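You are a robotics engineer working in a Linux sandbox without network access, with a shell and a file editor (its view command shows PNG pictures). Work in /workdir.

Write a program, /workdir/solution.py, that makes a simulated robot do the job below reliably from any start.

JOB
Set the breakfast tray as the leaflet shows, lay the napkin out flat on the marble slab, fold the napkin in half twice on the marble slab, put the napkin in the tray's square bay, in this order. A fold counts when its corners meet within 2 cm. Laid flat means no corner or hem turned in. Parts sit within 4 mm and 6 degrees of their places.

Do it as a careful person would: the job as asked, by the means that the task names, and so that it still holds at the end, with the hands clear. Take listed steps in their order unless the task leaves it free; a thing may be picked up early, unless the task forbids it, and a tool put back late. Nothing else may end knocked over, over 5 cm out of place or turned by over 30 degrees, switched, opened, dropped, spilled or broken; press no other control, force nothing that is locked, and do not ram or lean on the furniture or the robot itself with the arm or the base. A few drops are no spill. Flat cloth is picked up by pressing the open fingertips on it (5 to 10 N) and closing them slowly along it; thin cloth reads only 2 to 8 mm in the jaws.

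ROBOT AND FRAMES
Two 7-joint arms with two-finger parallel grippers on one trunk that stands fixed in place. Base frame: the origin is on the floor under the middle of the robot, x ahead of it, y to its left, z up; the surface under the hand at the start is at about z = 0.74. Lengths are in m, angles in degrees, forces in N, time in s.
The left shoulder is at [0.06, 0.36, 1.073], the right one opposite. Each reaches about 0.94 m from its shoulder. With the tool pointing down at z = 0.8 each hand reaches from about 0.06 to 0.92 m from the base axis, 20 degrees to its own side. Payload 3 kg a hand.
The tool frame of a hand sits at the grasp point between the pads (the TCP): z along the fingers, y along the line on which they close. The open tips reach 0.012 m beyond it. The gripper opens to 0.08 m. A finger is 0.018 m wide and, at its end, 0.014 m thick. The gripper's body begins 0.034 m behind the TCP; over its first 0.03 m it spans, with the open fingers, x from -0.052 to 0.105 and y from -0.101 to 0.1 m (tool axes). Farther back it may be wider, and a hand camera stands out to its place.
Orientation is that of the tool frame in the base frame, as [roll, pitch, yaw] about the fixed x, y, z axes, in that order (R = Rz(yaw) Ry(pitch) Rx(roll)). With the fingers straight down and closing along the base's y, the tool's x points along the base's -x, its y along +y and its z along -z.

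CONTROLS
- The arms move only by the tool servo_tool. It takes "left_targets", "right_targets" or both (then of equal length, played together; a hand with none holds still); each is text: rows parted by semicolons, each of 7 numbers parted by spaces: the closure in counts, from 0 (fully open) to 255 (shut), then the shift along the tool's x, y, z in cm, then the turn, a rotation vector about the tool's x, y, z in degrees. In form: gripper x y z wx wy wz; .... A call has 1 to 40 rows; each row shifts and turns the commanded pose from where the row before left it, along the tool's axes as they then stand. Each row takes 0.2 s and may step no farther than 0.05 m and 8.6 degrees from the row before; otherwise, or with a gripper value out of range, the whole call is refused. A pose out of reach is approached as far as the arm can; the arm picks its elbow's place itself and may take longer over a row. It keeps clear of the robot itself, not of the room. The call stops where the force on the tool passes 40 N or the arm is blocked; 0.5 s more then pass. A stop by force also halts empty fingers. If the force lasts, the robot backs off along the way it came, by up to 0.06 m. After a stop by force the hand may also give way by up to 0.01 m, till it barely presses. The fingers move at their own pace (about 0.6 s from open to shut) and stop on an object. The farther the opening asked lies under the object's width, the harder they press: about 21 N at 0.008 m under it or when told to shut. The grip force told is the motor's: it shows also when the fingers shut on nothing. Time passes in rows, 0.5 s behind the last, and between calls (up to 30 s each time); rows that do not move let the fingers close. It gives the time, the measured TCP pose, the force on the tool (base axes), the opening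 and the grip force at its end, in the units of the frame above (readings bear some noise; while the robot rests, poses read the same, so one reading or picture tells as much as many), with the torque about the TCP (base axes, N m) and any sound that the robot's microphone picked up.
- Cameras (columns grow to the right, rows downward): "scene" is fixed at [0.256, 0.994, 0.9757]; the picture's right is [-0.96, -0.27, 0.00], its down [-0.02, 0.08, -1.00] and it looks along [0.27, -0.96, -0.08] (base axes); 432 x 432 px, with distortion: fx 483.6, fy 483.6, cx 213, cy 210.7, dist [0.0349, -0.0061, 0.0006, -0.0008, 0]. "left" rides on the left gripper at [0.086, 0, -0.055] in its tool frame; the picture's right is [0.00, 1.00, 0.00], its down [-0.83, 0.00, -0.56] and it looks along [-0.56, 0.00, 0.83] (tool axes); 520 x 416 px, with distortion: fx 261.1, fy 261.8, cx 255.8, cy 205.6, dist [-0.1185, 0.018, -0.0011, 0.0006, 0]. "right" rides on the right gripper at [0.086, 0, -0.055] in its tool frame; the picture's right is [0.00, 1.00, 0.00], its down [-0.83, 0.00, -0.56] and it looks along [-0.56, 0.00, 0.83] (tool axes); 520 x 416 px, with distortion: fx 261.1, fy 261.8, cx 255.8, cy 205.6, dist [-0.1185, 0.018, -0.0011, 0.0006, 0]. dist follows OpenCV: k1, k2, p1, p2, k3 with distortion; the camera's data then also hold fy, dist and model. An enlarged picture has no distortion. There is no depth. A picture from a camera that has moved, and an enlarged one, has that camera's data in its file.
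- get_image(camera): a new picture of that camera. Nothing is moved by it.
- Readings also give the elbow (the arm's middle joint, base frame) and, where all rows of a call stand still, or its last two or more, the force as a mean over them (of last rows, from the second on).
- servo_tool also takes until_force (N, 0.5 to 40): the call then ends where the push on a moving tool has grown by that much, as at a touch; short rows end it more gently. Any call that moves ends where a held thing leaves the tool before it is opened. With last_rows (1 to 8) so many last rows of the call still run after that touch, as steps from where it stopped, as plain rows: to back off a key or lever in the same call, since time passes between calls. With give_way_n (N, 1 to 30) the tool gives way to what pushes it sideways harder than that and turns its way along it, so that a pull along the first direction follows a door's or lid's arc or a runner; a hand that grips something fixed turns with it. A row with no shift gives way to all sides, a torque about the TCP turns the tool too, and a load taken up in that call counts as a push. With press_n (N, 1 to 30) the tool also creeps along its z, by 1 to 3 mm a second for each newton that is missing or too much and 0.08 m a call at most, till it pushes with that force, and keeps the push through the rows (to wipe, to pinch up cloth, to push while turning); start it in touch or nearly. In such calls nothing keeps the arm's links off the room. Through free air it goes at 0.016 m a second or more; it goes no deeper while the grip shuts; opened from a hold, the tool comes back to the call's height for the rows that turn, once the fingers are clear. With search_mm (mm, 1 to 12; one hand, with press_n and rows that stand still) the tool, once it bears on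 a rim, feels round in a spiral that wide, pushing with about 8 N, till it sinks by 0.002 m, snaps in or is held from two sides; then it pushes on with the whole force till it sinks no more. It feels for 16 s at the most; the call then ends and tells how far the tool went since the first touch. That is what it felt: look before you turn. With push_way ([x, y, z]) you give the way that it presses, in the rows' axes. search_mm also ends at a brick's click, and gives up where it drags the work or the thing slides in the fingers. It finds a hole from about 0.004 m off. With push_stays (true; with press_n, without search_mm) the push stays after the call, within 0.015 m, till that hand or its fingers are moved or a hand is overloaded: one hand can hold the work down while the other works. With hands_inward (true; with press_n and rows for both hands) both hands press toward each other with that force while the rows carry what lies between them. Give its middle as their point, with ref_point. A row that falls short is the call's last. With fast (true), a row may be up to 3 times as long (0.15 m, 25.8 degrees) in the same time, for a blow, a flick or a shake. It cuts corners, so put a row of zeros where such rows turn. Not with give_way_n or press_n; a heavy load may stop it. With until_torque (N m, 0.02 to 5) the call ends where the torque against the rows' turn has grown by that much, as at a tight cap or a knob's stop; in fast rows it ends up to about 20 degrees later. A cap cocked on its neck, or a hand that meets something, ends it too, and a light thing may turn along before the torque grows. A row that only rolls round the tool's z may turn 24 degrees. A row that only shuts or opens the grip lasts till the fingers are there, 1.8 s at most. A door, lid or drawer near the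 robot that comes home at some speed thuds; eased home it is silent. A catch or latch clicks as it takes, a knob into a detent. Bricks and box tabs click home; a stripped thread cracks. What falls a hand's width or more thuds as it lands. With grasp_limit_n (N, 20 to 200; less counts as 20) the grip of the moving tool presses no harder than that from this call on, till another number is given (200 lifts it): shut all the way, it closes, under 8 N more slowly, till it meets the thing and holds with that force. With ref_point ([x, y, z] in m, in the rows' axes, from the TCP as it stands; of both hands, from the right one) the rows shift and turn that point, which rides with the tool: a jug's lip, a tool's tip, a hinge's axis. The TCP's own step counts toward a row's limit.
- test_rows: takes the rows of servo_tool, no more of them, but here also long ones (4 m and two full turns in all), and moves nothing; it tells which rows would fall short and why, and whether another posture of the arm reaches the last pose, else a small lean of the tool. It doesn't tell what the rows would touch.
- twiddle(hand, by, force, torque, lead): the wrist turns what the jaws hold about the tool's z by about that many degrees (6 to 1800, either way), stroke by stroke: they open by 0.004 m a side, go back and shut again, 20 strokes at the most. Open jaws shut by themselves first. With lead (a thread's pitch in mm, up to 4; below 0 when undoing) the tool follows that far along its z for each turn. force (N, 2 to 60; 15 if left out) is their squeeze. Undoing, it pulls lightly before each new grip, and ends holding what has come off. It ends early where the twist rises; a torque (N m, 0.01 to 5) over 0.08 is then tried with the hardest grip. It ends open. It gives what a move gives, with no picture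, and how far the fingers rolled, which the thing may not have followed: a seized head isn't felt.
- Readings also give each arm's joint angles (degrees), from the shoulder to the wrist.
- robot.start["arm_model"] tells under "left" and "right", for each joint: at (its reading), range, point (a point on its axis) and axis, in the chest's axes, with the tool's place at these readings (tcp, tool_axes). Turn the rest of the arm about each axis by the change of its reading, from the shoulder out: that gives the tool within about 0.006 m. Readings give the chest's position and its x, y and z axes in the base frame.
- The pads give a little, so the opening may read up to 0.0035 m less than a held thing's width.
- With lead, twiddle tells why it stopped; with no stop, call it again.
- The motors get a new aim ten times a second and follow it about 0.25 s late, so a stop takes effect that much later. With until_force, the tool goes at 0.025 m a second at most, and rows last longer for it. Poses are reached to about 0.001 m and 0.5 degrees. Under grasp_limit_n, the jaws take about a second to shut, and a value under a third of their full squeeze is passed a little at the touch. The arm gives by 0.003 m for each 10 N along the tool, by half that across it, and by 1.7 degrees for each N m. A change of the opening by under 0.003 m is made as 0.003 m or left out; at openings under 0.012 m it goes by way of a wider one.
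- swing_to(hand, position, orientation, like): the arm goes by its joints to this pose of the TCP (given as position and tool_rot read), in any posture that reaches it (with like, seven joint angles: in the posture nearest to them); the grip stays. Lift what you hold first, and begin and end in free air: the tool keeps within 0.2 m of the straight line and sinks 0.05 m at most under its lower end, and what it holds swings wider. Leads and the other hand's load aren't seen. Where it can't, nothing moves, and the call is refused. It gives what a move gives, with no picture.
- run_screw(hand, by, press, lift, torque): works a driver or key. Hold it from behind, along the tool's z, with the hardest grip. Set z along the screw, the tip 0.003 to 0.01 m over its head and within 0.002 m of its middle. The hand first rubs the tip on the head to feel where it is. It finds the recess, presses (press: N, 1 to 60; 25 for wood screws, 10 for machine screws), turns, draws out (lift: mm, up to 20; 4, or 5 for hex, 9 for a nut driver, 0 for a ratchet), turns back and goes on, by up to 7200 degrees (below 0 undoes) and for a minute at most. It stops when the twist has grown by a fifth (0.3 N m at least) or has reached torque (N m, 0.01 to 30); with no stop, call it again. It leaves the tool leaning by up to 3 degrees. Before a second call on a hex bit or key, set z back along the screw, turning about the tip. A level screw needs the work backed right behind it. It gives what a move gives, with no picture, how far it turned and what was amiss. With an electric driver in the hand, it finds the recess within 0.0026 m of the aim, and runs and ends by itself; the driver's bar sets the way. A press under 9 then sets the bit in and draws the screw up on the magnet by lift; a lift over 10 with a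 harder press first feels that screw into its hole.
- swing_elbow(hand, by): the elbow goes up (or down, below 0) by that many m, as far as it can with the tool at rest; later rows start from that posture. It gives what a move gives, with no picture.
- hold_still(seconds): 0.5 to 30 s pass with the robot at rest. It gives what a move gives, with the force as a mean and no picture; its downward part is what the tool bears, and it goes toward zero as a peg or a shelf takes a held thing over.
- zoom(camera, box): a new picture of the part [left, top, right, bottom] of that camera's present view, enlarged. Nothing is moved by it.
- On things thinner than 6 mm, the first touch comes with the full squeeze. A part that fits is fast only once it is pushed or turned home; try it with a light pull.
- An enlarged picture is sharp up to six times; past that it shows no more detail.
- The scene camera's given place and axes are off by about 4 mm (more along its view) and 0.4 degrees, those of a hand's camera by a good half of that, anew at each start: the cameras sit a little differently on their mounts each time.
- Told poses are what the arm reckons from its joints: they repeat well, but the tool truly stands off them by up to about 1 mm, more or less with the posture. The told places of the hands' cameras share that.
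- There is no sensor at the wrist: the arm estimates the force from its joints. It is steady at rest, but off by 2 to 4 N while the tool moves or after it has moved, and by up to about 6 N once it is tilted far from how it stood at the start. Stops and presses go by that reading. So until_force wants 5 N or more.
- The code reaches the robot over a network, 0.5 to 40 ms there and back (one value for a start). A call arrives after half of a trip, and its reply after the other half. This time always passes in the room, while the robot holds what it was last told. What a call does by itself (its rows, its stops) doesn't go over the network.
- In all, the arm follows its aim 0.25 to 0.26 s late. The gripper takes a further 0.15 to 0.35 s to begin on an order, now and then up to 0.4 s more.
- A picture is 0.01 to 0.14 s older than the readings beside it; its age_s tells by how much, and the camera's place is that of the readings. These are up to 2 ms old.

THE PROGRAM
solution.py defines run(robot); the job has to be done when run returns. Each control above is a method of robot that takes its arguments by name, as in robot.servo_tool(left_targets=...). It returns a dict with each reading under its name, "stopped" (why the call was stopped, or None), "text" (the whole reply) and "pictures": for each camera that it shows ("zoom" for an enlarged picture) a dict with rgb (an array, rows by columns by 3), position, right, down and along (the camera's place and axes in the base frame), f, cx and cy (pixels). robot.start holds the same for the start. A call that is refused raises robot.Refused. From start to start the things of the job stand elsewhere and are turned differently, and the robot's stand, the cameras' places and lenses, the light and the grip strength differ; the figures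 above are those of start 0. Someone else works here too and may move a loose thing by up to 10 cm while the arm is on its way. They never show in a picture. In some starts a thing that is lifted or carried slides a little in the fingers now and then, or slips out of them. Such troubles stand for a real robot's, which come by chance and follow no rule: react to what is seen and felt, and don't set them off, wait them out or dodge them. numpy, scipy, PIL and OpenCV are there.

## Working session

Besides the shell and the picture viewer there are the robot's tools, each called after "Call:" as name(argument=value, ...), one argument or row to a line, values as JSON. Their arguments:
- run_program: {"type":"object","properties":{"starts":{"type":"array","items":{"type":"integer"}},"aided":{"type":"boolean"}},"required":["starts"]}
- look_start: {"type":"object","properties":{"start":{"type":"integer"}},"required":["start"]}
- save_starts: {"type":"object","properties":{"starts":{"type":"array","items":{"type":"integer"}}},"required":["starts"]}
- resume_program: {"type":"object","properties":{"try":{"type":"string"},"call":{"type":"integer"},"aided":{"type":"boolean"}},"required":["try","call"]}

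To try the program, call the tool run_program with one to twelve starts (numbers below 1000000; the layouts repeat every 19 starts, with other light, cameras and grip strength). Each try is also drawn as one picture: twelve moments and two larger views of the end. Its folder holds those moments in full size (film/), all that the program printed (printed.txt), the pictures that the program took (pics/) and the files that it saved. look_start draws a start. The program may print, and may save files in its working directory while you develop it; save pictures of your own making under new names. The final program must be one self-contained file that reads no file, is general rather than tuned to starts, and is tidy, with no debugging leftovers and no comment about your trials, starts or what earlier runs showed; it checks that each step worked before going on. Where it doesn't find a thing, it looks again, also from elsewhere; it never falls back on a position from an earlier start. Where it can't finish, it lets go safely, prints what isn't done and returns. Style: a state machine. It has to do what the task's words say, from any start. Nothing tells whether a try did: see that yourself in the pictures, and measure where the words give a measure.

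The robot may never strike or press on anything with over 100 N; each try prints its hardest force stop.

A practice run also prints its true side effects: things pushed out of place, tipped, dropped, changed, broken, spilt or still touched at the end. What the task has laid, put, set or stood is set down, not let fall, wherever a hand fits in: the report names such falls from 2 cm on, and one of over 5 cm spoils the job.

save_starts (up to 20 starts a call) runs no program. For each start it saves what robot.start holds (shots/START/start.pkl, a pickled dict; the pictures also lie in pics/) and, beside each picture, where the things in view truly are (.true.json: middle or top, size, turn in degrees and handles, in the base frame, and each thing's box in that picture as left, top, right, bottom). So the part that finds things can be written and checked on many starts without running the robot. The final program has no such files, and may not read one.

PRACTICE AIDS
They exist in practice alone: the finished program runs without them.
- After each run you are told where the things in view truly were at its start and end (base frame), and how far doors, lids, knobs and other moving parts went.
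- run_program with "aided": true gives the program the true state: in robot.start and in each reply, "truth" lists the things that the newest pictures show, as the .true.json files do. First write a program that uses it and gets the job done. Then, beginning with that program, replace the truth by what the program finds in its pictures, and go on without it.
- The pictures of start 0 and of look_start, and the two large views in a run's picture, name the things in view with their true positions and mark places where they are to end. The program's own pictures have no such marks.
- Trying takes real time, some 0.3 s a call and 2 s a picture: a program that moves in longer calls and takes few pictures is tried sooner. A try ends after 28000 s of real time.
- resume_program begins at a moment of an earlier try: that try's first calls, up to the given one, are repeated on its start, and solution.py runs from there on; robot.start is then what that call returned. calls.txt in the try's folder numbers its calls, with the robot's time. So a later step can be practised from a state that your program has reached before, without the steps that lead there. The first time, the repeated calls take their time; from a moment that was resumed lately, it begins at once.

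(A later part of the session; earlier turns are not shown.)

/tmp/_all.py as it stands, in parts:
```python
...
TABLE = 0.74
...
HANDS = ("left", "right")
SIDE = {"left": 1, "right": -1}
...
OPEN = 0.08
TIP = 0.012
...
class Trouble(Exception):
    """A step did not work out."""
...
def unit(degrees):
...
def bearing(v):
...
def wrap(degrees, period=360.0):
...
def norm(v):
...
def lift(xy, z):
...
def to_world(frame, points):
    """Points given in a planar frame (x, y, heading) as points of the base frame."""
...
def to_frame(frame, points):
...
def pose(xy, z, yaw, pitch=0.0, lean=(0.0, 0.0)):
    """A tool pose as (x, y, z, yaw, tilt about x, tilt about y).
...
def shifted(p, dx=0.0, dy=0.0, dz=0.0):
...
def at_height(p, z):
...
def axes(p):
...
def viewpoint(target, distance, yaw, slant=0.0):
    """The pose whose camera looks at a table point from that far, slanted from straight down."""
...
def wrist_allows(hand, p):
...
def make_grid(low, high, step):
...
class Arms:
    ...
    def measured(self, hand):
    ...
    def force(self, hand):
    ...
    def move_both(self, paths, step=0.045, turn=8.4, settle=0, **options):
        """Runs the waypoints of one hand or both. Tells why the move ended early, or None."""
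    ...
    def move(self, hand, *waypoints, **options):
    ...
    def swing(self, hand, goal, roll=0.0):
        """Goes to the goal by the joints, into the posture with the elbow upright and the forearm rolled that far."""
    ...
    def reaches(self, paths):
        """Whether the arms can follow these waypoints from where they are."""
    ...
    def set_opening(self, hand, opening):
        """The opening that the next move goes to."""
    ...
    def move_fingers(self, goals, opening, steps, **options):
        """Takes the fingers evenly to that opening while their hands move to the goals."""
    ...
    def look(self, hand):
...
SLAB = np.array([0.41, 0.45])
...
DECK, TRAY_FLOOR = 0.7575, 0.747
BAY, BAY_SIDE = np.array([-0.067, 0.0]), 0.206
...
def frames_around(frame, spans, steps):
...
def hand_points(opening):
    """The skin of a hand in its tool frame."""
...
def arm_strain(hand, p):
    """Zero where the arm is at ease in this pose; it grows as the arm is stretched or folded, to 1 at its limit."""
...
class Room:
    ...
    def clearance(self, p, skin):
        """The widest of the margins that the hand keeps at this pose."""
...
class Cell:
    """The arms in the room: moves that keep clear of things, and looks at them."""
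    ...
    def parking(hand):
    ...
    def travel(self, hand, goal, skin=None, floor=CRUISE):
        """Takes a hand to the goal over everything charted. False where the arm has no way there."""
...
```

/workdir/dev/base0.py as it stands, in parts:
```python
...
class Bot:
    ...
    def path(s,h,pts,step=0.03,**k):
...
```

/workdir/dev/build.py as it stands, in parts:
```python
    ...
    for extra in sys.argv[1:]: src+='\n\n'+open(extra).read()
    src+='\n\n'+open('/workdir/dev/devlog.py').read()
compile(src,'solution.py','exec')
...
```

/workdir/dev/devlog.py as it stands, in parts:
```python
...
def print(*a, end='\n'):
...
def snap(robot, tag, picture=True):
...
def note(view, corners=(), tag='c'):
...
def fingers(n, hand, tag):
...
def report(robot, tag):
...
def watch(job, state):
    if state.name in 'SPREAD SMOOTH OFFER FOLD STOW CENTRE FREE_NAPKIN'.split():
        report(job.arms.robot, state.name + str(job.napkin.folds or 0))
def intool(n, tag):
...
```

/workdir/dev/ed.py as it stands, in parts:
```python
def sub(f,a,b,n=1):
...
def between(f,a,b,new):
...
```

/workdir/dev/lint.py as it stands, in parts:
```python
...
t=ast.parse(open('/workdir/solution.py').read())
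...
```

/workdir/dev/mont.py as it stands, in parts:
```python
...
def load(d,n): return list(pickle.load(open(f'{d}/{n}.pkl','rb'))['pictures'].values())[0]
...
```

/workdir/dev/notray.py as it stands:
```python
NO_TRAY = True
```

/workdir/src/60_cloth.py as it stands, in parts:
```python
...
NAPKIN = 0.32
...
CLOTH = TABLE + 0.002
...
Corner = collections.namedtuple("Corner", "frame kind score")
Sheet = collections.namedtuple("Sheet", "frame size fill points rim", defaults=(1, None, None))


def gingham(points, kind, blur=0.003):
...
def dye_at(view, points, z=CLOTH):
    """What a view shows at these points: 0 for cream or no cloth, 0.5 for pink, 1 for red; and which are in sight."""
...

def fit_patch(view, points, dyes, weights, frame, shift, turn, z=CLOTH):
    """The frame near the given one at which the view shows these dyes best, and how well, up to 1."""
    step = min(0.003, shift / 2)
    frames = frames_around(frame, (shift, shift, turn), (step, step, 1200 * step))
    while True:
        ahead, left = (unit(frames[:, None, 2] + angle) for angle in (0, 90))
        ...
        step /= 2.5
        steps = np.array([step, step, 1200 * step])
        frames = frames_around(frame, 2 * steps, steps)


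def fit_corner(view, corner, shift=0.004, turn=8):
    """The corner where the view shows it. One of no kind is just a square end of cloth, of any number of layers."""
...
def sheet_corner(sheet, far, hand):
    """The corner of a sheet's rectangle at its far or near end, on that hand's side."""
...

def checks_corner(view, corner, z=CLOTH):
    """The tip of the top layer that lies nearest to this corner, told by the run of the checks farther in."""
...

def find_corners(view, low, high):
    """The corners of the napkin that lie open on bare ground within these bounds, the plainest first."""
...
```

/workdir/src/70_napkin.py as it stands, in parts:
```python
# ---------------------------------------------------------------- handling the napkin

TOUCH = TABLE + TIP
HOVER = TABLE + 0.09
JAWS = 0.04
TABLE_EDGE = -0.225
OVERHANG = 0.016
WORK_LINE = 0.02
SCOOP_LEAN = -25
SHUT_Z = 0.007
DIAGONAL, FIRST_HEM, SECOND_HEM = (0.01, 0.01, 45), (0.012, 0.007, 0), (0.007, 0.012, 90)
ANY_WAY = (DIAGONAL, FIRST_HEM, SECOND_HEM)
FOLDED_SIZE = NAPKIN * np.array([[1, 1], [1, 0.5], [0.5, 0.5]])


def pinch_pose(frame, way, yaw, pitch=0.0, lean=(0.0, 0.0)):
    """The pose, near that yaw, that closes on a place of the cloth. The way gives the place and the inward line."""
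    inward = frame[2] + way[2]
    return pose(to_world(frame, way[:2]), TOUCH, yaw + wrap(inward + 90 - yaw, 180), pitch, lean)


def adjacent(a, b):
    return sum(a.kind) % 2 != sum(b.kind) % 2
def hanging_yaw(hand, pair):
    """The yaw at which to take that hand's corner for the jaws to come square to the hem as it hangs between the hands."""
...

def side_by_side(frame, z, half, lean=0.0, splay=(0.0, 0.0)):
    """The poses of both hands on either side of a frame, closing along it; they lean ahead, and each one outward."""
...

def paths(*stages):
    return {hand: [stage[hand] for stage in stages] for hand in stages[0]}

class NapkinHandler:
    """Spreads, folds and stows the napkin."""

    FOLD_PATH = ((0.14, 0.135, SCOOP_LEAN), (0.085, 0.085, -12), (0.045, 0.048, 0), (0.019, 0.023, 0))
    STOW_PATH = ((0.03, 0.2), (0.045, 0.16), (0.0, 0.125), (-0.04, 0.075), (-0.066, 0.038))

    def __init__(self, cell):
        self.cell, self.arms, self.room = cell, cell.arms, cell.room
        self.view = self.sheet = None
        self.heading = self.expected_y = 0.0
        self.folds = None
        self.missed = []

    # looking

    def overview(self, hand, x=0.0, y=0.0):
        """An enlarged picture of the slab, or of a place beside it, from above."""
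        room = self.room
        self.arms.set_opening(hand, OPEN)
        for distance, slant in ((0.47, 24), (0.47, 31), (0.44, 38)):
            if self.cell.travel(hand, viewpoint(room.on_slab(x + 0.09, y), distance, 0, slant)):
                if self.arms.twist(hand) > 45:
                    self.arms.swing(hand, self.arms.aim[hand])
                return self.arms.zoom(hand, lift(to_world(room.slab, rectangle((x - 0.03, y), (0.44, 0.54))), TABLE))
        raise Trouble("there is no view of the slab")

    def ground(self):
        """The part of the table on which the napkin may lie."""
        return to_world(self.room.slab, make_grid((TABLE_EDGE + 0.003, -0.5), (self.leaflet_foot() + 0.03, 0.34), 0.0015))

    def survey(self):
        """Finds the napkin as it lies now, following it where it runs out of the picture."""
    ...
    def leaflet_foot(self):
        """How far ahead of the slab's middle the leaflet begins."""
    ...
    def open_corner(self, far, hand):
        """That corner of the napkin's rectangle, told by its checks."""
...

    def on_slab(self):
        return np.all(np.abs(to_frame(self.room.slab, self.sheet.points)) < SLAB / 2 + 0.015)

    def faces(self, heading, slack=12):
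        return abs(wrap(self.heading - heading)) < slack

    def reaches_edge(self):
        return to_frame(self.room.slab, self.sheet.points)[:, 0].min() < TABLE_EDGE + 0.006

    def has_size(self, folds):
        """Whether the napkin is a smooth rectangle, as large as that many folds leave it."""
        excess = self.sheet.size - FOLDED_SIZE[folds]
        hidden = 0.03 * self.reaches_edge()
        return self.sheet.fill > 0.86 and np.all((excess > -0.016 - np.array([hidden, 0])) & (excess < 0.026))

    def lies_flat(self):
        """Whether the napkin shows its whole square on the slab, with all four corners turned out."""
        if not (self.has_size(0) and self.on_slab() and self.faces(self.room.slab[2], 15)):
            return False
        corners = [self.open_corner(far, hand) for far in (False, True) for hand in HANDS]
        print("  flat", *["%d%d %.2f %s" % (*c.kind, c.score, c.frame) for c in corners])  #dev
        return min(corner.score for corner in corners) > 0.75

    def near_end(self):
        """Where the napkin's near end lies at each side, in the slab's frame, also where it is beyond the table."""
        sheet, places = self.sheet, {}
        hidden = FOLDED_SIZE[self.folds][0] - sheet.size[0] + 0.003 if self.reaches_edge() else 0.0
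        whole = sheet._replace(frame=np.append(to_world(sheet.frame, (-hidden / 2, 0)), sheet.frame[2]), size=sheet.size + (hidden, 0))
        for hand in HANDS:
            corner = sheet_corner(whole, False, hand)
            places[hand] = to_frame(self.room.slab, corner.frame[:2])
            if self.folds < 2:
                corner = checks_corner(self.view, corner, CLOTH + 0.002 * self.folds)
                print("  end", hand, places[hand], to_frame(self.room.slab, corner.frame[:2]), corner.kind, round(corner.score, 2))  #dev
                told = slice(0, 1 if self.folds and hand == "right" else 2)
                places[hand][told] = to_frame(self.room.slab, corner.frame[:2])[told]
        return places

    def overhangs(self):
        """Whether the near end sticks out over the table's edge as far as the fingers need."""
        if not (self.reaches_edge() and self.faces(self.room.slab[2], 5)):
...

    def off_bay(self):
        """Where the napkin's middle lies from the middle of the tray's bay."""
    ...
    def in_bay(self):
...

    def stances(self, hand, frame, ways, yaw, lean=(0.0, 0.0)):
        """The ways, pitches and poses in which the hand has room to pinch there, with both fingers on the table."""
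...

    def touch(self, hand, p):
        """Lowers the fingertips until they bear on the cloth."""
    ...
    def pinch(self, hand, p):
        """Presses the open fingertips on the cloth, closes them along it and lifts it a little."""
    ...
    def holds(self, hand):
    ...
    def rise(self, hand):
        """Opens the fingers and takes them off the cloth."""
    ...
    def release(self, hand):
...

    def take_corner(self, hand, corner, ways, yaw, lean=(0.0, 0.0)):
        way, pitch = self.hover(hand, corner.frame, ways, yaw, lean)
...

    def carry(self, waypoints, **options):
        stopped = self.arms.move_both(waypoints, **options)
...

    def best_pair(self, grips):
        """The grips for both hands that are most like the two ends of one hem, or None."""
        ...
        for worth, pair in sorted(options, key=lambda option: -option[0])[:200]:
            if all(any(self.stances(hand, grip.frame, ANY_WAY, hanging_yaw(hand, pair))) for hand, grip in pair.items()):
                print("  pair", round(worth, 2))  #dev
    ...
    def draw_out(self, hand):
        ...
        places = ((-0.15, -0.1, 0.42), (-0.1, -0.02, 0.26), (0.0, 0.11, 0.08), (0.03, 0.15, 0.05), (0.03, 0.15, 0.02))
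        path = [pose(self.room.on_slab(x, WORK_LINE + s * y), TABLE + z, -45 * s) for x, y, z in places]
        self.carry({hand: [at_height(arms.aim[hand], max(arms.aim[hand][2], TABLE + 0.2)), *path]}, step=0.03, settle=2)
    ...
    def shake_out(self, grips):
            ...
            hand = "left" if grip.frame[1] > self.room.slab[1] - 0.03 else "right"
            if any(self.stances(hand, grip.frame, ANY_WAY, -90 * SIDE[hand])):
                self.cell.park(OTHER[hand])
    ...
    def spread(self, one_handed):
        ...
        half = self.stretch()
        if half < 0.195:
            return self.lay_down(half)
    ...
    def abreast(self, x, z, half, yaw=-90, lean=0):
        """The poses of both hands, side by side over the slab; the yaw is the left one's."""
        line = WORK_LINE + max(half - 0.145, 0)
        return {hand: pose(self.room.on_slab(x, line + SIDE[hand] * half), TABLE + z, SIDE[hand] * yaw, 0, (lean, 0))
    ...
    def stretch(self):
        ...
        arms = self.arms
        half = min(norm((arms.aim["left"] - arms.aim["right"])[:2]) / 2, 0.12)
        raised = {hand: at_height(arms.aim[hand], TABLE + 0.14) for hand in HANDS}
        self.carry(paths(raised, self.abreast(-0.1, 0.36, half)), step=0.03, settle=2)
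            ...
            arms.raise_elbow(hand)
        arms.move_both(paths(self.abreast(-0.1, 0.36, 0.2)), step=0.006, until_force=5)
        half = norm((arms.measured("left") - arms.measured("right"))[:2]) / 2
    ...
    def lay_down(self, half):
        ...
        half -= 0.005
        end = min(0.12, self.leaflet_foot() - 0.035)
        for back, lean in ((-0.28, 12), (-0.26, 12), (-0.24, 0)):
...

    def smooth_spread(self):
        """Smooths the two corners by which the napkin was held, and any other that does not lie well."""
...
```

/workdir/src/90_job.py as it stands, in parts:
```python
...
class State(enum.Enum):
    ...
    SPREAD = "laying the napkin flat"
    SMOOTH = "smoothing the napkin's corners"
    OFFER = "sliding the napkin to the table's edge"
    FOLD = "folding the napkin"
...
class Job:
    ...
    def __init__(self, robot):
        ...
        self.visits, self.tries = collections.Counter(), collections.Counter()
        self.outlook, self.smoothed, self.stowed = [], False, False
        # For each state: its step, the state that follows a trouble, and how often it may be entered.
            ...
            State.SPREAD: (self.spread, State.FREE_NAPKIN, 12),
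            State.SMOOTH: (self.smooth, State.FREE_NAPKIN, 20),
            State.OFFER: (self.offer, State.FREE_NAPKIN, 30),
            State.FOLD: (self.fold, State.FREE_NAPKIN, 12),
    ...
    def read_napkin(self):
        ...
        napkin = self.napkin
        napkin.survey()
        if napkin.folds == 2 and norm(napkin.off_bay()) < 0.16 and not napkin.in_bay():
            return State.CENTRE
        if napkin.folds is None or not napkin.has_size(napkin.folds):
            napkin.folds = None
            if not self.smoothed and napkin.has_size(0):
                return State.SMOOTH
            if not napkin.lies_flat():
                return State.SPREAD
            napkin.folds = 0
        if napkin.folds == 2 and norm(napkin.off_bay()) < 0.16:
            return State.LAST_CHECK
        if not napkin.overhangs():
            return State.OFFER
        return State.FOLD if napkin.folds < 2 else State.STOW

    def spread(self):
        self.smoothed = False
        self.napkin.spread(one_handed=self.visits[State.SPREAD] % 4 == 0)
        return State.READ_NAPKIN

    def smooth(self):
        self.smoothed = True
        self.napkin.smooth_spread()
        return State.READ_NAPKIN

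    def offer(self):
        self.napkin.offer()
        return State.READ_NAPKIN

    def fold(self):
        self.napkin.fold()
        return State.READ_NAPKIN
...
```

```bash
cd /workdir && cp -r src old/src_2000 && python3 - <<'E'
import sys; sys.path.insert(0,'dev')
from ed import *
f='60_cloth.py'
sub(f,'''defaults=(1, None, None))
''','''defaults=(1, None, None))
End = collections.namedtuple("End", "frame width points dyes")
''')
between(f,'def fit_patch(','    while True:','''def fit_patch(view, points, dyes, weights, frame, shift, turn, z=CLOTH):
    """The frame near the given one at which the view shows these dyes best, and how well, up to 1."""
    step, swivel = min(0.003, shift / 2), np.degrees(1.3 / norm(points).max())
    frames = frames_around(frame, (shift, shift, turn), (step, step, swivel * step))
''')
sub(f,"steps = np.array([step, step, 1200 * step])","steps = np.array([step, step, swivel * step])")
between(f,'def checks_corner(','def find_corners','''def end_between(view, left, right, z):
    """The end of the napkin between two places, with the checks behind it, by which it is known again."""
    frame, width = np.append((left + right) / 2, bearing(left - right) - 90), norm(left - right)
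    points = make_grid((0.035, -width / 2 - 0.012), (0.115, width / 2 + 0.012), 0.005).reshape(-1, 2)
    return End(frame, width, points, dye_at(view, to_world(frame, points), z)[0])


def follow_end(view, end, z):
    """That end where the view shows it, near where it should be; or None."""
    frame, score = fit_patch(view, end.points, end.dyes, np.ones(len(end.points)), end.frame, 0.012, 5, z)
    print("  follow", (frame - end.frame) * [1000, 1000, 1], round(score, 2))  #dev
    return end._replace(frame=frame) if score > 0.7 else None


''')
f='70_napkin.py'
between(f,'# ---------------------------------------------------------------- handling','def adjacent','''# ---------------------------------------------------------------- handling the napkin

TOUCH = TABLE + TIP
HOVER = TABLE + 0.09
JAWS = 0.04
PINCH_DEPTH = 0.03
TABLE_EDGE = -0.225
OVERHANG = 0.017
SCOOP_LEAN = -25
FOLDED_SIZE = NAPKIN * np.array([[1, 1], [1, 0.5], [0.5, 0.5]])


def pinch_pose(corner, way, yaw, pitch=0.0):
    """The pose, near that yaw, that closes on the cloth inside a corner. The way is the line's angle from its hem."""
    place = to_world(corner.frame, (PINCH_DEPTH, PINCH_DEPTH))
    return pose(place, TOUCH, yaw + wrap(corner.frame[2] + way + 90 - yaw, 180), pitch)


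''')
between(f,'def side_by_side(','def paths(','''def side_by_side(frame, z, half, lean=0.0):
    """The poses of both hands on either side of a frame, closing along it and leaning ahead; close ones lean apart."""
    return {hand: pose(to_world(frame, (0, s * half)), TABLE + z, frame[2] - 90 * s, 0,
                       lean * unit(frame[2]) + 6 * (0 < half < 0.1) * unit(frame[2] + 90 * s)) for hand, s in SIDE.items()}


''')
between(f,'class NapkinHandler','    # looking','''class NapkinHandler:
    """Spreads, folds and stows the napkin.

    A pinch off the flat leaves a crease, so it is used only to open the heap, and well inside the corners. For all
    else an end is slid out over the table's edge, where a finger gets under it.
    """

    FOLD_PATH = ((0.14, 0.135, SCOOP_LEAN), (0.085, 0.085, -12), (0.045, 0.048, 0), (0.019, 0.023, 0))

    def __init__(self, cell):
        self.cell, self.arms, self.room = cell, cell.arms, cell.room
        self.view = self.sheet = self.end = None
        self.heading = self.expected_y = 0.0
        self.folds = None
        self.missed = []

    @property
    def line(self):
        """How far left of the slab's middle the napkin is worked on, so that both arms are at ease."""
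        return np.clip(-self.room.slab[1], 0.015, 0.045)

    @property
    def top(self):
        return CLOTH + 0.003 * (self.folds or 0)

    def place(self, x, y):
        """A frame on the slab that faces away from the robot."""
        return np.append(self.room.on_slab(x, y), self.room.slab[2])

''')
between(f,'    def on_slab(self):','    def off_bay','''    def on_slab(self):
        return np.all(np.abs(to_frame(self.room.slab, self.sheet.points)) < SLAB / 2 + 0.008)

    def reaches_edge(self):
        return to_frame(self.room.slab, self.sheet.points)[:, 0].min() < TABLE_EDGE + 0.006

    def has_size(self, folds):
        """Whether the napkin is a smooth rectangle, as large as that many folds leave it."""
        excess = self.sheet.size - FOLDED_SIZE[folds]
        return self.sheet.fill > 0.86 and np.all((excess > -0.016) & (excess < 0.026))

    def lies_flat(self):
        """Whether the napkin shows its whole square, with all four corners turned out."""
        if not self.has_size(0):
            return False
        corners = [self.open_corner(far, hand) for far in (False, True) for hand in HANDS]
        print("  flat", *["%d%d %.2f %s" % (*c.kind, c.score, c.frame) for c in corners])  #dev
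        return min(corner.score for corner in corners) > 0.85

    def find_hem(self):
        """Notes a hem that lies straight and faces the robot, with both corners out. False where there is none."""
        corners = find_corners(self.view, self.sheet.points.min(0) - 0.02, self.sheet.points.max(0) + 0.02)
        for left, right in itertools.permutations([corner for corner in corners if corner.score > 0.85], 2):
            across = (left.frame - right.frame)[:2]
            askew = wrap(bearing(across) - 90 - np.array([left.frame[2] + 90, right.frame[2], self.room.slab[2]]))
            if adjacent(left, right) and abs(norm(across) - NAPKIN) < 0.012 and np.all(np.abs(askew) < (10, 10, 35)):
                self.end = end_between(self.view, left.frame[:2], right.frame[:2], self.top)
                return True
        return False

    def note_near_end(self):
        """Notes the end of the flat or folded napkin that is to be lifted next."""
        if self.folds == 0:
            corners = [self.open_corner(False, hand) for hand in HANDS]
        else:
            corners = [fit_corner(self.view, sheet_corner(self.sheet, False, hand), 0.009, 5) for hand in HANDS]
        note(self.view, corners, "end")  #dev
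        self.end = end_between(self.view, *(corner.frame[:2] for corner in corners), self.top)

    def follows_end(self):
        self.end = self.end and follow_end(self.view, self.end, self.top)
        return self.end is not None

    def end_places(self, inset=0.0):
        """Where the noted end lies at each side, in the slab's frame."""
        return {hand: to_frame(self.room.slab, to_world(self.end.frame, (0, s * (self.end.width / 2 - inset))))
                for hand, s in SIDE.items()}

    def overhangs(self):
        """Whether the noted end sticks out over the table's edge as far as the fingers need."""
        places = np.array(list(self.end_places().values()))
        print("  end", *places)  #dev
        return np.all(np.abs(TABLE_EDGE - places[:, 0] - OVERHANG) < 0.0045)

''')
between(f,'    def stances(self','    def touch(self','''    def stances(self, hand, corner, yaw):
        """The ways, pitches and poses in which the hand has room to pinch there, with both fingers on the table."""
        for way, turn, pitch in itertools.product((45, 0, 90), (0, -180, 180), (0, -15, 15)):
            p = pinch_pose(corner, way, yaw + turn, pitch)
            nearest = to_frame(self.room.slab, p[:2])[0] - JAWS / 2 * abs(unit(p[3])[1])
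            if (nearest > TABLE_EDGE + 0.003 and wrist_allows(hand, p) and arm_strain(hand, p) < 1
                    and self.room.clearance(shifted(p, dz=0.01), hand_points(JAWS)) > 0.005):
                yield way, pitch, p

    def hover(self, hand, corner, yaw):
        """Takes the hand over the cloth in the first way that has room. Gives that way and the hand's pitch."""
        self.arms.set_opening(hand, JAWS)
        for way, pitch, p in self.stances(hand, corner, yaw):
            if self.cell.travel(hand, at_height(p, HOVER)) and self.arms.reaches({hand: [p]}):
                return way, pitch
        raise Trouble(f"the {hand} hand cannot get at the napkin")

''')
between(f,'    def take_corner(self','    def carry(self','')
between(f,'    def smooth(self','    def best_pair','''    def slide(self, start, goal, floor=TABLE, yaw=0.0):
        """Presses the open fingers on the napkin at one frame and slides it to the other.

        The cloth lags a little behind the fingers, so they go that much farther, and never by a short way.
        """
        arms, hand = self.arms, "right"
        turn = 1.04 * (goal[2] - start[2])
        via = start[:2] if norm((goal - start)[:2]) > 0.025 or floor > TABLE else goal[:2] + 0.025 * unit(self.room.slab[2])
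        beyond = goal[:2] + 0.003 * unit(bearing(goal[:2] - via))
        first = pose(start, floor + TIP, yaw - turn / 2)
        arms.set_opening(hand, 0.07)
        if not self.cell.travel(hand, at_height(first, HOVER)):
            raise Trouble("the hand cannot get over the napkin")
        self.touch(hand, first)
        z = arms.aim[hand][2]
        stopped = arms.move(hand, pose(via, z, first[3]), pose(beyond, z, yaw + turn / 2), step=0.008, turn=4, press_n=4, settle=1)
        arms.aim[hand] = arms.measured(hand)
        print("  slide", stopped, arms.aim[hand])  #dev
        arms.move(hand, at_height(arms.aim[hand], HOVER), step=0.02)
        self.heading += goal[2] - start[2]

    def slide_to_middle(self):
        """Slides the napkin onto the slab, as near to its middle as the leaflet allows."""
        far = min(self.leaflet_foot() - 0.006, 0.14)
        self.slide(self.sheet.frame, self.place(far - self.sheet.size[0] / 2, self.line))

    def offer(self):
        """Slides the napkin till the noted end sticks out over the table's edge."""
        reach = FOLDED_SIZE[self.folds or 0][0] / 2 - 0.015 * (self.folds is None)
        end, self.end = self.end, None
        self.slide(np.append(to_world(end.frame, (reach, 0)), end.frame[2]), self.place(TABLE_EDGE - OVERHANG + reach, self.line))
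        self.end = end._replace(frame=self.place(TABLE_EDGE - OVERHANG, self.line))

    def scoop(self, hands):
        """Gets a finger of each hand under the overhanging end, and lifts that between the jaws."""
        arms, under, above, shut = self.arms, {}, {}, {}
        places = self.end_places(0.015 if len(hands) == 2 else self.end.width / 2)
        leaning = side_by_side(self.room.slab, 0, (places["left"] - places["right"])[1] / 2, SCOOP_LEAN)
        for hand in hands:
            (x, y), (_, across, along) = places[hand], axes(leaning[hand]).T
            tips = [lift(self.room.on_slab(x, y), TABLE - 0.35 * (TABLE_EDGE - x) - 0.016) + SIDE[hand] * OPEN / 2 * across,
                    lift(self.room.on_slab(TABLE_EDGE - 0.003, y), TABLE + 0.007)]
            under[hand], shut[hand] = (np.append(tip - TIP * along, leaning[hand][3:]) for tip in tips)
            above[hand] = shifted(under[hand], *(-0.06 * along))
            ready = self.place(max(-0.17, READY_X - self.room.slab[0]), self.line)
            arms.swing(hand, side_by_side(ready, READY_Z, 0.16, -30)[hand], -120)
            arms.set_opening(hand, OPEN)
        stopped = arms.move_both(paths(above), step=0.03) or arms.move_both(paths(under), step=0.01, settle=2)
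        print("  joints", *[arms.reading[hand + "_joint angles"] for hand in hands], stopped)  #dev
        if stopped or arms.move_fingers(shut, 0, 14):
            raise Trouble("the fingers did not get under the napkin")
        intool(self, "shut")  #dev
        [fingers(self, hand, "shut") for hand in hands]  #dev
        if not all(self.holds(hand) for hand in hands):
            raise Trouble("the napkin's end was not caught")

    def lift_end(self, x, z):
        """Lifts the noted end by both sides to that place and draws it taut. Gives its line and half of the span."""
        arms, width, line = self.arms, self.end.width, to_frame(self.room.slab, self.end.frame[:2])[1]
        self.scoop(("right", "left"))
        self.end, self.folds = None, None
        half = norm((arms.aim["left"] - arms.aim["right"])[:2]) / 2
        self.carry(paths(side_by_side(self.place(-0.215, line), 0.08, half, SCOOP_LEAN),
                         side_by_side(self.place(x, line), z, half, SCOOP_LEAN)), step=0.02, settle=2)
        arms.move_both(paths(side_by_side(self.place(x, line), z, width / 2 - 0.002, SCOOP_LEAN)), step=0.0015, until_force=5)
        print("  taut", half, norm((arms.aim["left"] - arms.aim["right"])[:2]) / 2, width, arms.force("left"), arms.force("right"))  #dev
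        intool(self, "taut")  #dev
        return line, norm((arms.aim["left"] - arms.aim["right"])[:2]) / 2 - 0.0015

    # laying it flat

    def take(self, hand, grip, yaw):
        """Takes the napkin inside a corner, where a close look shows that, or inside a place on its rim."""
        self.missed.append(grip.frame[:2])
        print("  take", hand, grip)  #dev
        way, pitch = self.hover(hand, grip, yaw)
        for _ in range(2):
            if grip.kind:
                view = self.arms.look(hand)
                grip = fit_corner(view, grip, 0.024, 12)
                note(view, [grip])  #dev
                if grip.score < 0.55:
                    break
            if self.pinch(hand, pinch_pose(grip, way, self.arms.aim[hand][3], pitch)):
                return
            self.rise(hand)
        raise Trouble("the napkin was not caught")

''')
sub(f,"any(self.stances(hand, grip.frame, ANY_WAY, hanging_yaw(hand, pair)))","any(self.stances(hand, grip, hanging_yaw(hand, pair)))")
sub(f,"any(self.stances(hand, grip.frame, ANY_WAY, -90 * SIDE[hand]))","any(self.stances(hand, grip, -90 * SIDE[hand]))")
sub(f,"self.room.on_slab(x, WORK_LINE + s * y)","self.room.on_slab(x, 0.02 + s * y)")
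sub(f,"line = WORK_LINE + max(half - 0.145, 0)","line = 0.02 + max(half - 0.145, 0)")
sub(f,"if half < 0.195:","if half < 0.168:")
sub(f,"[:2]) / 2, 0.12)\n        raised","[:2]) / 2, 0.1)\n        raised")
sub(f,"self.abreast(-0.1, 0.36, 0.2))","self.abreast(-0.1, 0.36, 0.175))")
sub(f,"end = min(0.12, self.leaflet_foot() - 0.035)","end = min(0.11, self.leaflet_foot() - 0.04)")
between(f,'    def smooth_spread(self',None,'''    def hang_out(self):
        """Hangs the napkin from the noted hem, so that what is turned in falls out, and draws it down on the slab."""
        arms = self.arms
        line, half = self.lift_end(-0.17, 0.2)
        far = min(0.17, self.leaflet_foot() - 0.015)
        high, over, low = (side_by_side(self.place(x, line), z, half, SCOOP_LEAN)
                           for x, z in ((-0.12, 0.36), (far - 0.02, 0.36), (far - 0.35, 0.028)))
        self.carry(paths(high, over), step=0.025, settle=4)
        snap(arms.robot, "over")  #dev
        self.carry(paths(low), step=0.02, settle=1)
        arms.move_fingers({hand: shifted(arms.aim[hand], -0.004) for hand in HANDS}, 0.025, 5)
        arms.move_both({hand: [shifted(arms.aim[hand], -0.02, 0, 0.02), shifted(arms.aim[hand], -0.01, 0, 0.07)] for hand in HANDS}, step=0.015)
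        self.heading = self.room.slab[2]

    # folding

    def fold(self):
        """Takes the near end by both sides and lays it on the far end, which it finds on the way."""
        arms, folds, width = self.arms, self.folds, self.end.width
        far = min(0.045, self.leaflet_foot() - 0.095)
        line, half = self.lift_end(far - 0.224, 0.16)
        below = Sheet(self.place(far - 0.08, line), np.array([0.16, width]))
        corners = {hand: sheet_corner(below, True, hand) for hand in HANDS}
        for stage, (back, z, lean) in enumerate(self.FOLD_PATH):
            left, right = (corner.frame[:2] for corner in corners.values())
            heading = bearing(left - right) - 90
            aside = (norm(left - right) - width) / 2 * folds
            frame = np.append(to_world(np.append((left + right) / 2, heading), (-back, aside)), heading)
            self.carry(paths(side_by_side(frame, z + 0.003 * folds, half, lean)), step=0.015, settle=2 * (stage % 2))
            if stage == 1:
                snap(arms.robot, "k1")  #dev
                views = {hand: arms.look(hand) for hand in HANDS}
                corners = {hand: fit_corner(views[hand], corner, 0.03, 10) for hand, corner in corners.items()}
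                [note(views[h], [corners[h]], "k1") for h in HANDS]  #dev
                if min(corner.score for corner in corners.values()) < 0.62:
                    raise Trouble("the far corners of the napkin do not show")
        intool(self, "end")  #dev
        [note(arms.look(hand), (), "end") for hand in HANDS]  #dev
        arms.move_fingers({hand: shifted(arms.aim[hand], *(0.025 * unit(heading))) for hand in HANDS}, 0.026, 8)
        [fingers(self, hand, "open") for hand in HANDS]  #dev
        arms.move_both({hand: [at_height(arms.aim[hand], HOVER)] for hand in HANDS}, step=0.02)
        self.heading, self.folds = heading - 90 * (folds == 0), folds + 1

    # putting it away

    def stow(self):
        """Takes the napkin by its last fold, turns that toward the tray and draws it over the rim into the bay."""
        arms, room, hand = self.arms, self.room, "right"
        line = to_frame(room.slab, self.end.frame[:2])[1]
        self.scoop([hand])
        self.end = None
        turning = []
        for share in np.linspace(0, 1, 7)[1:]:
            heading = room.slab[2] + 90 * share
            place = room.on_slab(-0.155 + 0.03 * share, line) - (0.078 + 0.015 * share) * unit(heading)
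            turning.append(pose(place, TABLE + 0.02 + 0.012 * share, heading + 90, 0, SCOOP_LEAN * (1 - share) * unit(heading)))
        self.carry({hand: turning}, step=0.01, turn=4, settle=1)
        report(arms.robot, "stow")  #dev
        drawing = [pose(to_world(room.tray, BAY + (x, y)), TABLE + z, room.tray[2] + 180)
                   for x, y, z in ((0.01, 0.2, 0.05), (0.003, 0.14, 0.075), (0, 0.04, 0.075), (0, -0.02, 0.055), (0, -0.06, 0.042))]
        for part in (drawing[:2], drawing[2:3], drawing[3:]):
            self.carry({hand: part}, step=0.015, settle=1)
            report(arms.robot, "stow")  #dev
        arms.move_fingers({hand: shifted(arms.aim[hand], dy=-0.005)}, 0.026, 5)
        arms.move(hand, at_height(arms.aim[hand], HOVER), step=0.02)
        self.heading, self.expected_y = room.tray[2], -0.29

    def centre_in_bay(self):
        tray = self.room.tray
        self.slide(self.sheet.frame, np.append(to_world(tray, BAY), tray[2]), TRAY_FLOOR)

    def free_hands(self):
        """Lets down on the slab what the hands still hold up of the napkin, and takes them off it."""
        arms = self.arms
        high = [hand for hand in HANDS if self.holds(hand) and arms.aim[hand][2] > TABLE + 0.09]
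        if high:
            self.folds = self.end = None
            for hand in set(HANDS) - set(high):
                self.release(hand)
            shift = self.room.on_slab(-0.03, self.line) - np.mean([arms.aim[hand][:2] for hand in high], 0)
            over = {hand: shifted(arms.aim[hand], *shift) for hand in high}
            for goals in (over, {hand: at_height(p, TABLE + 0.06) for hand, p in over.items()}):
                arms.move_both(paths(goals), step=0.025)
        arms.grip(HANDS, JAWS, JAWS)
        for hand in sorted(HANDS, key=lambda hand: -arms.aim[hand][2]):
            self.release(hand)
''')
sub(f,"SCOOP_LEAN = -25\n","SCOOP_LEAN = -25\nREADY_X, READY_Z = 0.39, 0.13\n")
f='90_job.py'
sub(f,'''    SMOOTH = "smoothing the napkin's corners"
''','''    HANG_OUT = "hanging the napkin out from a hem"
    MIDDLE = "sliding the napkin onto the slab"
''')
sub(f,"            State.SMOOTH: (self.smooth, State.FREE_NAPKIN, 20),\n","            State.HANG_OUT: (self.hang_out, State.FREE_NAPKIN, 12),\n            State.MIDDLE: (self.slide_to_middle, State.FREE_NAPKIN, 12),\n")
sub(f,"self.outlook, self.smoothed, self.stowed = [], False, False","self.outlook, self.stowed = [], False")
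between(f,'        napkin.survey()','    def offer(self','''        napkin.survey()
        if napkin.follows_end():
            if not napkin.overhangs():
                return State.OFFER
            return {None: State.HANG_OUT, 0: State.FOLD, 1: State.FOLD, 2: State.STOW}[napkin.folds]
        if napkin.folds == 2 and norm(napkin.off_bay()) < 0.08:
            return State.LAST_CHECK if napkin.in_bay() else State.CENTRE
        if napkin.reaches_edge() and napkin.sheet.fill > 0.8:
            return State.MIDDLE
        if not (napkin.folds and napkin.has_size(napkin.folds)):
            napkin.folds = None
            if not napkin.lies_flat():
                return State.OFFER if napkin.find_hem() else State.SPREAD
            if not napkin.on_slab():
                return State.MIDDLE
            napkin.folds = 0
        napkin.note_near_end()
        return State.OFFER

    def spread(self):
        self.napkin.spread(one_handed=self.visits[State.SPREAD] % 4 == 0)
        return State.READ_NAPKIN

    def hang_out(self):
        self.napkin.hang_out()
        return State.READ_NAPKIN

    def slide_to_middle(self):
        self.napkin.slide_to_middle()
        return State.READ_NAPKIN

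''')
s=open('dev/devlog.py').read().replace("'SPREAD SMOOTH OFFER","'SPREAD HANG_OUT MIDDLE OFFER"); open('dev/devlog.py','w').write(s)
E
python3 dev/build.py dev/notray.py; python3 dev/lint.py; cat > dev/x_post.py <<'E'
import re
def run(robot):
    cell = Cell(robot); a = cell.arms; r = cell.room; n = NapkinHandler(cell)
    a.move_both({hand: [at_height(a.aim[hand], 1.08), Cell.parking(hand)] for hand in HANDS})
    a.move('right', viewpoint((.56, 0), .5, 0, 16)); T = {t['name']: t for t in robot.get_image(camera='right')['truth']}
    r.slab = np.array([*(T['marble slab'].get('top') or T['marble slab']['centre'])[:2], 0.]); S = r.slab; r.tray = S + [-.007, -.346, 0]; print('S', S)
    def go(tag, ways):
        st = a.move_both(ways, step=.03)
        print(' ', tag, 'FAIL' if st else 'ok', *[np.round(a.reading[h + '_joint angles']).astype(int) for h in ways], re.findall(r'\(row \d+: ([^;]*);', a.reading['text'])[:1] if st else '')
        return not st
    for rx, rz in ((.39, .13), (.42, .1)):
      for half, hands, kind in ((.145, HANDS, 'fold'), (.145, HANDS, 'hang'), (.065, HANDS, 'fold'), (0, ['right'], 'stow')):
        print('CASE', rx, rz, half, kind); line = n.line
        try:
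            for h in HANDS: a.move(h, shifted(a.aim[h], dz=max(0, .92 - a.aim[h][2]))); a.swing(h, Cell.parking(h))
            for h in hands: a.swing(h, side_by_side(n.place(max(-.17, rx - S[0]), line), rz, .16, -30)[h], -120); a.set_opening(h, 0)
        except Trouble as t:
            print('  FAIL', t); continue
        P = lambda *st: {h: [side_by_side(n.place(x, line), z, half, l)[h] for x, z, l in st] for h in hands}
        if not go('scoop', P((-.235, .065, -25), (-.225, .025, -25), (-.233, .02, -25))): continue
        if kind == 'fold':
            far = .025
            go('lift', P((-.215, .08, -25), (far - .224, .16, -25))) and go('fold', P(*[(far - b, z + .02, l) for b, z, l in n.FOLD_PATH]))
        elif kind == 'hang':
            go('lift', P((-.215, .08, -25), (-.17, .2, -25), (-.12, .36, -25), (.09, .36, -25))) and go('lay', P((-.235, .04, -25)))
        else:
            turning = []
            for share in np.linspace(0, 1, 7)[1:]:
                heading = 90 * share; place = r.on_slab(-0.155 + 0.03 * share, line) - (0.078 + 0.015 * share) * unit(heading)
                turning.append(pose(place, TABLE + 0.02 + 0.012 * share, heading + 90, 0, SCOOP_LEAN * (1 - share) * unit(heading)))
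            drawing = [pose(to_world(r.tray, BAY + (x, y)), TABLE + z, 180) for x, y, z in ((0.01, 0.2, 0.05), (0.003, 0.14, 0.075), (0, 0.04, 0.075), (0, -0.02, 0.055), (0, -0.06, 0.042))]
            go('turn', {'right': turning}) and go('draw', {'right': drawing})
E
python3 dev/build.py dev/x_post.py; python3 -c "
import json;d=json.load(open('/workdir/shots/0/pics/'+sorted(__import__('os').listdir('/workdir/shots/0/pics'))[2]));print(str(d)[:600])" 2>&1 | head -5; ls shots/0 shots/0/pics; grep -l "marble" shots/0/*/*.json shots/0/*.json 2>/dev/null | head -1 | xargs -I{} python3 -c "
import json;d=json.load(open('{}'));d=d if isinstance(d,list) else list(d.values())[0];print([t for t in d if 'marble' in str(t)])"
```

```text
2203 lines
undefined {'VARIANTS'}
unused {'__init__', '_N'}
attrs set()
2234 lines
{'time_s': 0.0, 'things': [{'name': 'blue coffee beaker', 'centre': [0.46, 0.215, 0.773], 'size': [0.055, 0.055, 0.066], 'yaw': 96.0, 'tilt': 0, 'foot_top_z': [0.74, 0.806], 'box': [115, -29, 199, 26]}, {'name': 'small honey pot', 'centre': [0.704, 0.304, 0.766], 'size': [0.044, 0.044, 0.052], 'yaw': 170.0, 'tilt': 0, 'foot_top_z': [0.74, 0.792], 'box': [246, 189, 279, 236]}, {'name': 'yellow egg cup', 'centre': [0.799, 0.211, 0.763], 'size': [0.049, 0.049, 0.046], 'yaw': -121.0, 'tilt': 0, 'foot_top_z': [0.74, 0.786], 'box': [184, 240, 217, 281]}, {'name': 'boiled egg', 'centre': [0.585, 0.21
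shots/0:
pics
start.pkl

shots/0/pics:
000_left.json
000_left.png
000_left.true.json
000_right.json
000_right.png
000_right.true.json
000_scene.json
000_scene.png
000_scene.true.jsonTraceback (most recent call last):
  File "<string>", line 2, in <module>
    import json;d=json.load(open('shots/0/pics/000_left.true.json'));d=d if isinstance(d,list) else list(d.values())[0];print([t for t in d if 'marble' in str(t)])
                                                                                                                                          ^
TypeError: 'float' object is not iterable
```

```bash
cd /workdir && ls && ls src dev && wc -l src/*.py && cat dev/x_post.py
```

```text
dev
old
pics
runs
shots
solution.py
src
start0
view
dev:
base0.py
bases.txt
build.py
cal010.pkl
clib.py
devlog.py
ed.py
h.py
h_cloth.py
ik.py
lib.py
lint.py
mkh.py
mont.py
notray.py
rep.py
see.py
sm.py
summ.py
t_cal.py
t_close.py
t_conf.py
t_corner.py
t_down.py
t_edge.py
t_flat0.py
t_flat1.py
t_grips.py
t_heap.py
t_heap2.py
t_hover.py
t_inhand.py
t_layouts.py
t_leaf0.py
t_leaf1.py
t_manifold.py
t_manifold2.py
t_out.py
t_parts0.py
t_parts1.py
t_parts2.py
t_prof.py
t_sheet.py
t_stance.py
t_tips.py
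t_tray0.py
t_tray1.py
t_tray2.py
v.py
vec.py
x_all.py
x_dress.py
x_edge.py
x_fold.py
x_fold1.py
x_fold2.py
x_hand.py
x_hem.py
x_iron.py
x_job.py
x_job2.py
x_pinch.py
x_post.py
x_spread.py
x_two.py
x_util.py

src:
10_base.py
20_calib.py
25_outlines.py
30_parts.py
40_room.py
50_tray.py
60_cloth.py
70_napkin.py
90_job.py
   384 src/10_base.py
    69 src/20_calib.py
    95 src/25_outlines.py
   135 src/30_parts.py
   206 src/40_room.py
   347 src/50_tray.py
   139 src/60_cloth.py
   515 src/70_napkin.py
   234 src/90_job.py
  2124 total
import re
def run(robot):
    cell = Cell(robot); a = cell.arms; r = cell.room; n = NapkinHandler(cell)
    a.move_both({hand: [at_height(a.aim[hand], 1.08), Cell.parking(hand)] for hand in HANDS})
    a.move('right', viewpoint((.56, 0), .5, 0, 16)); T = {t['name']: t for t in robot.get_image(camera='right')['truth']}
    r.slab = np.array([*(T['marble slab'].get('top') or T['marble slab']['centre'])[:2], 0.]); S = r.slab; r.tray = S + [-.007, -.346, 0]; print('S', S)
    def go(tag, ways):
        st = a.move_both(ways, step=.03)
        print(' ', tag, 'FAIL' if st else 'ok', *[np.round(a.reading[h + '_joint angles']).astype(int) for h in ways], re.findall(r'\(row \d+: ([^;]*);', a.reading['text'])[:1] if st else '')
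        return not st
    for rx, rz in ((.39, .13), (.42, .1)):
      for half, hands, kind in ((.145, HANDS, 'fold'), (.145, HANDS, 'hang'), (.065, HANDS, 'fold'), (0, ['right'], 'stow')):
        print('CASE', rx, rz, half, kind); line = n.line
        try:
            for h in HANDS: a.move(h, shifted(a.aim[h], dz=max(0, .92 - a.aim[h][2]))); a.swing(h, Cell.parking(h))
            for h in hands: a.swing(h, side_by_side(n.place(max(-.17, rx - S[0]), line), rz, .16, -30)[h], -120); a.set_opening(h, 0)
        except Trouble as t:
            print('  FAIL', t); continue
        P = lambda *st: {h: [side_by_side(n.place(x, line), z, half, l)[h] for x, z, l in st] for h in hands}
        if not go('scoop', P((-.235, .065, -25), (-.225, .025, -25), (-.233, .02, -25))): continue
        if kind == 'fold':
            far = .025
            go('lift', P((-.215, .08, -25), (far - .224, .16, -25))) and go('fold', P(*[(far - b, z + .02, l) for b, z, l in n.FOLD_PATH]))
        elif kind == 'hang':
            go('lift', P((-.215, .08, -25), (-.17, .2, -25), (-.12, .36, -25), (.09, .36, -25))) and go('lay', P((-.235, .04, -25)))
        else:
            turning = []
            for share in np.linspace(0, 1, 7)[1:]:
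                heading = 90 * share; place = r.on_slab(-0.155 + 0.03 * share, line) - (0.078 + 0.015 * share) * unit(heading)
                turning.append(pose(place, TABLE + 0.02 + 0.012 * share, heading + 90, 0, SCOOP_LEAN * (1 - share) * unit(heading)))
            drawing = [pose(to_world(r.tray, BAY + (x, y)), TABLE + z, 180) for x, y, z in ((0.01, 0.2, 0.05), (0.003, 0.14, 0.075), (0, 0.04, 0.075), (0, -0.02, 0.055), (0, -0.06, 0.042))]
            go('turn', {'right': turning}) and go('draw', {'right': drawing})
```

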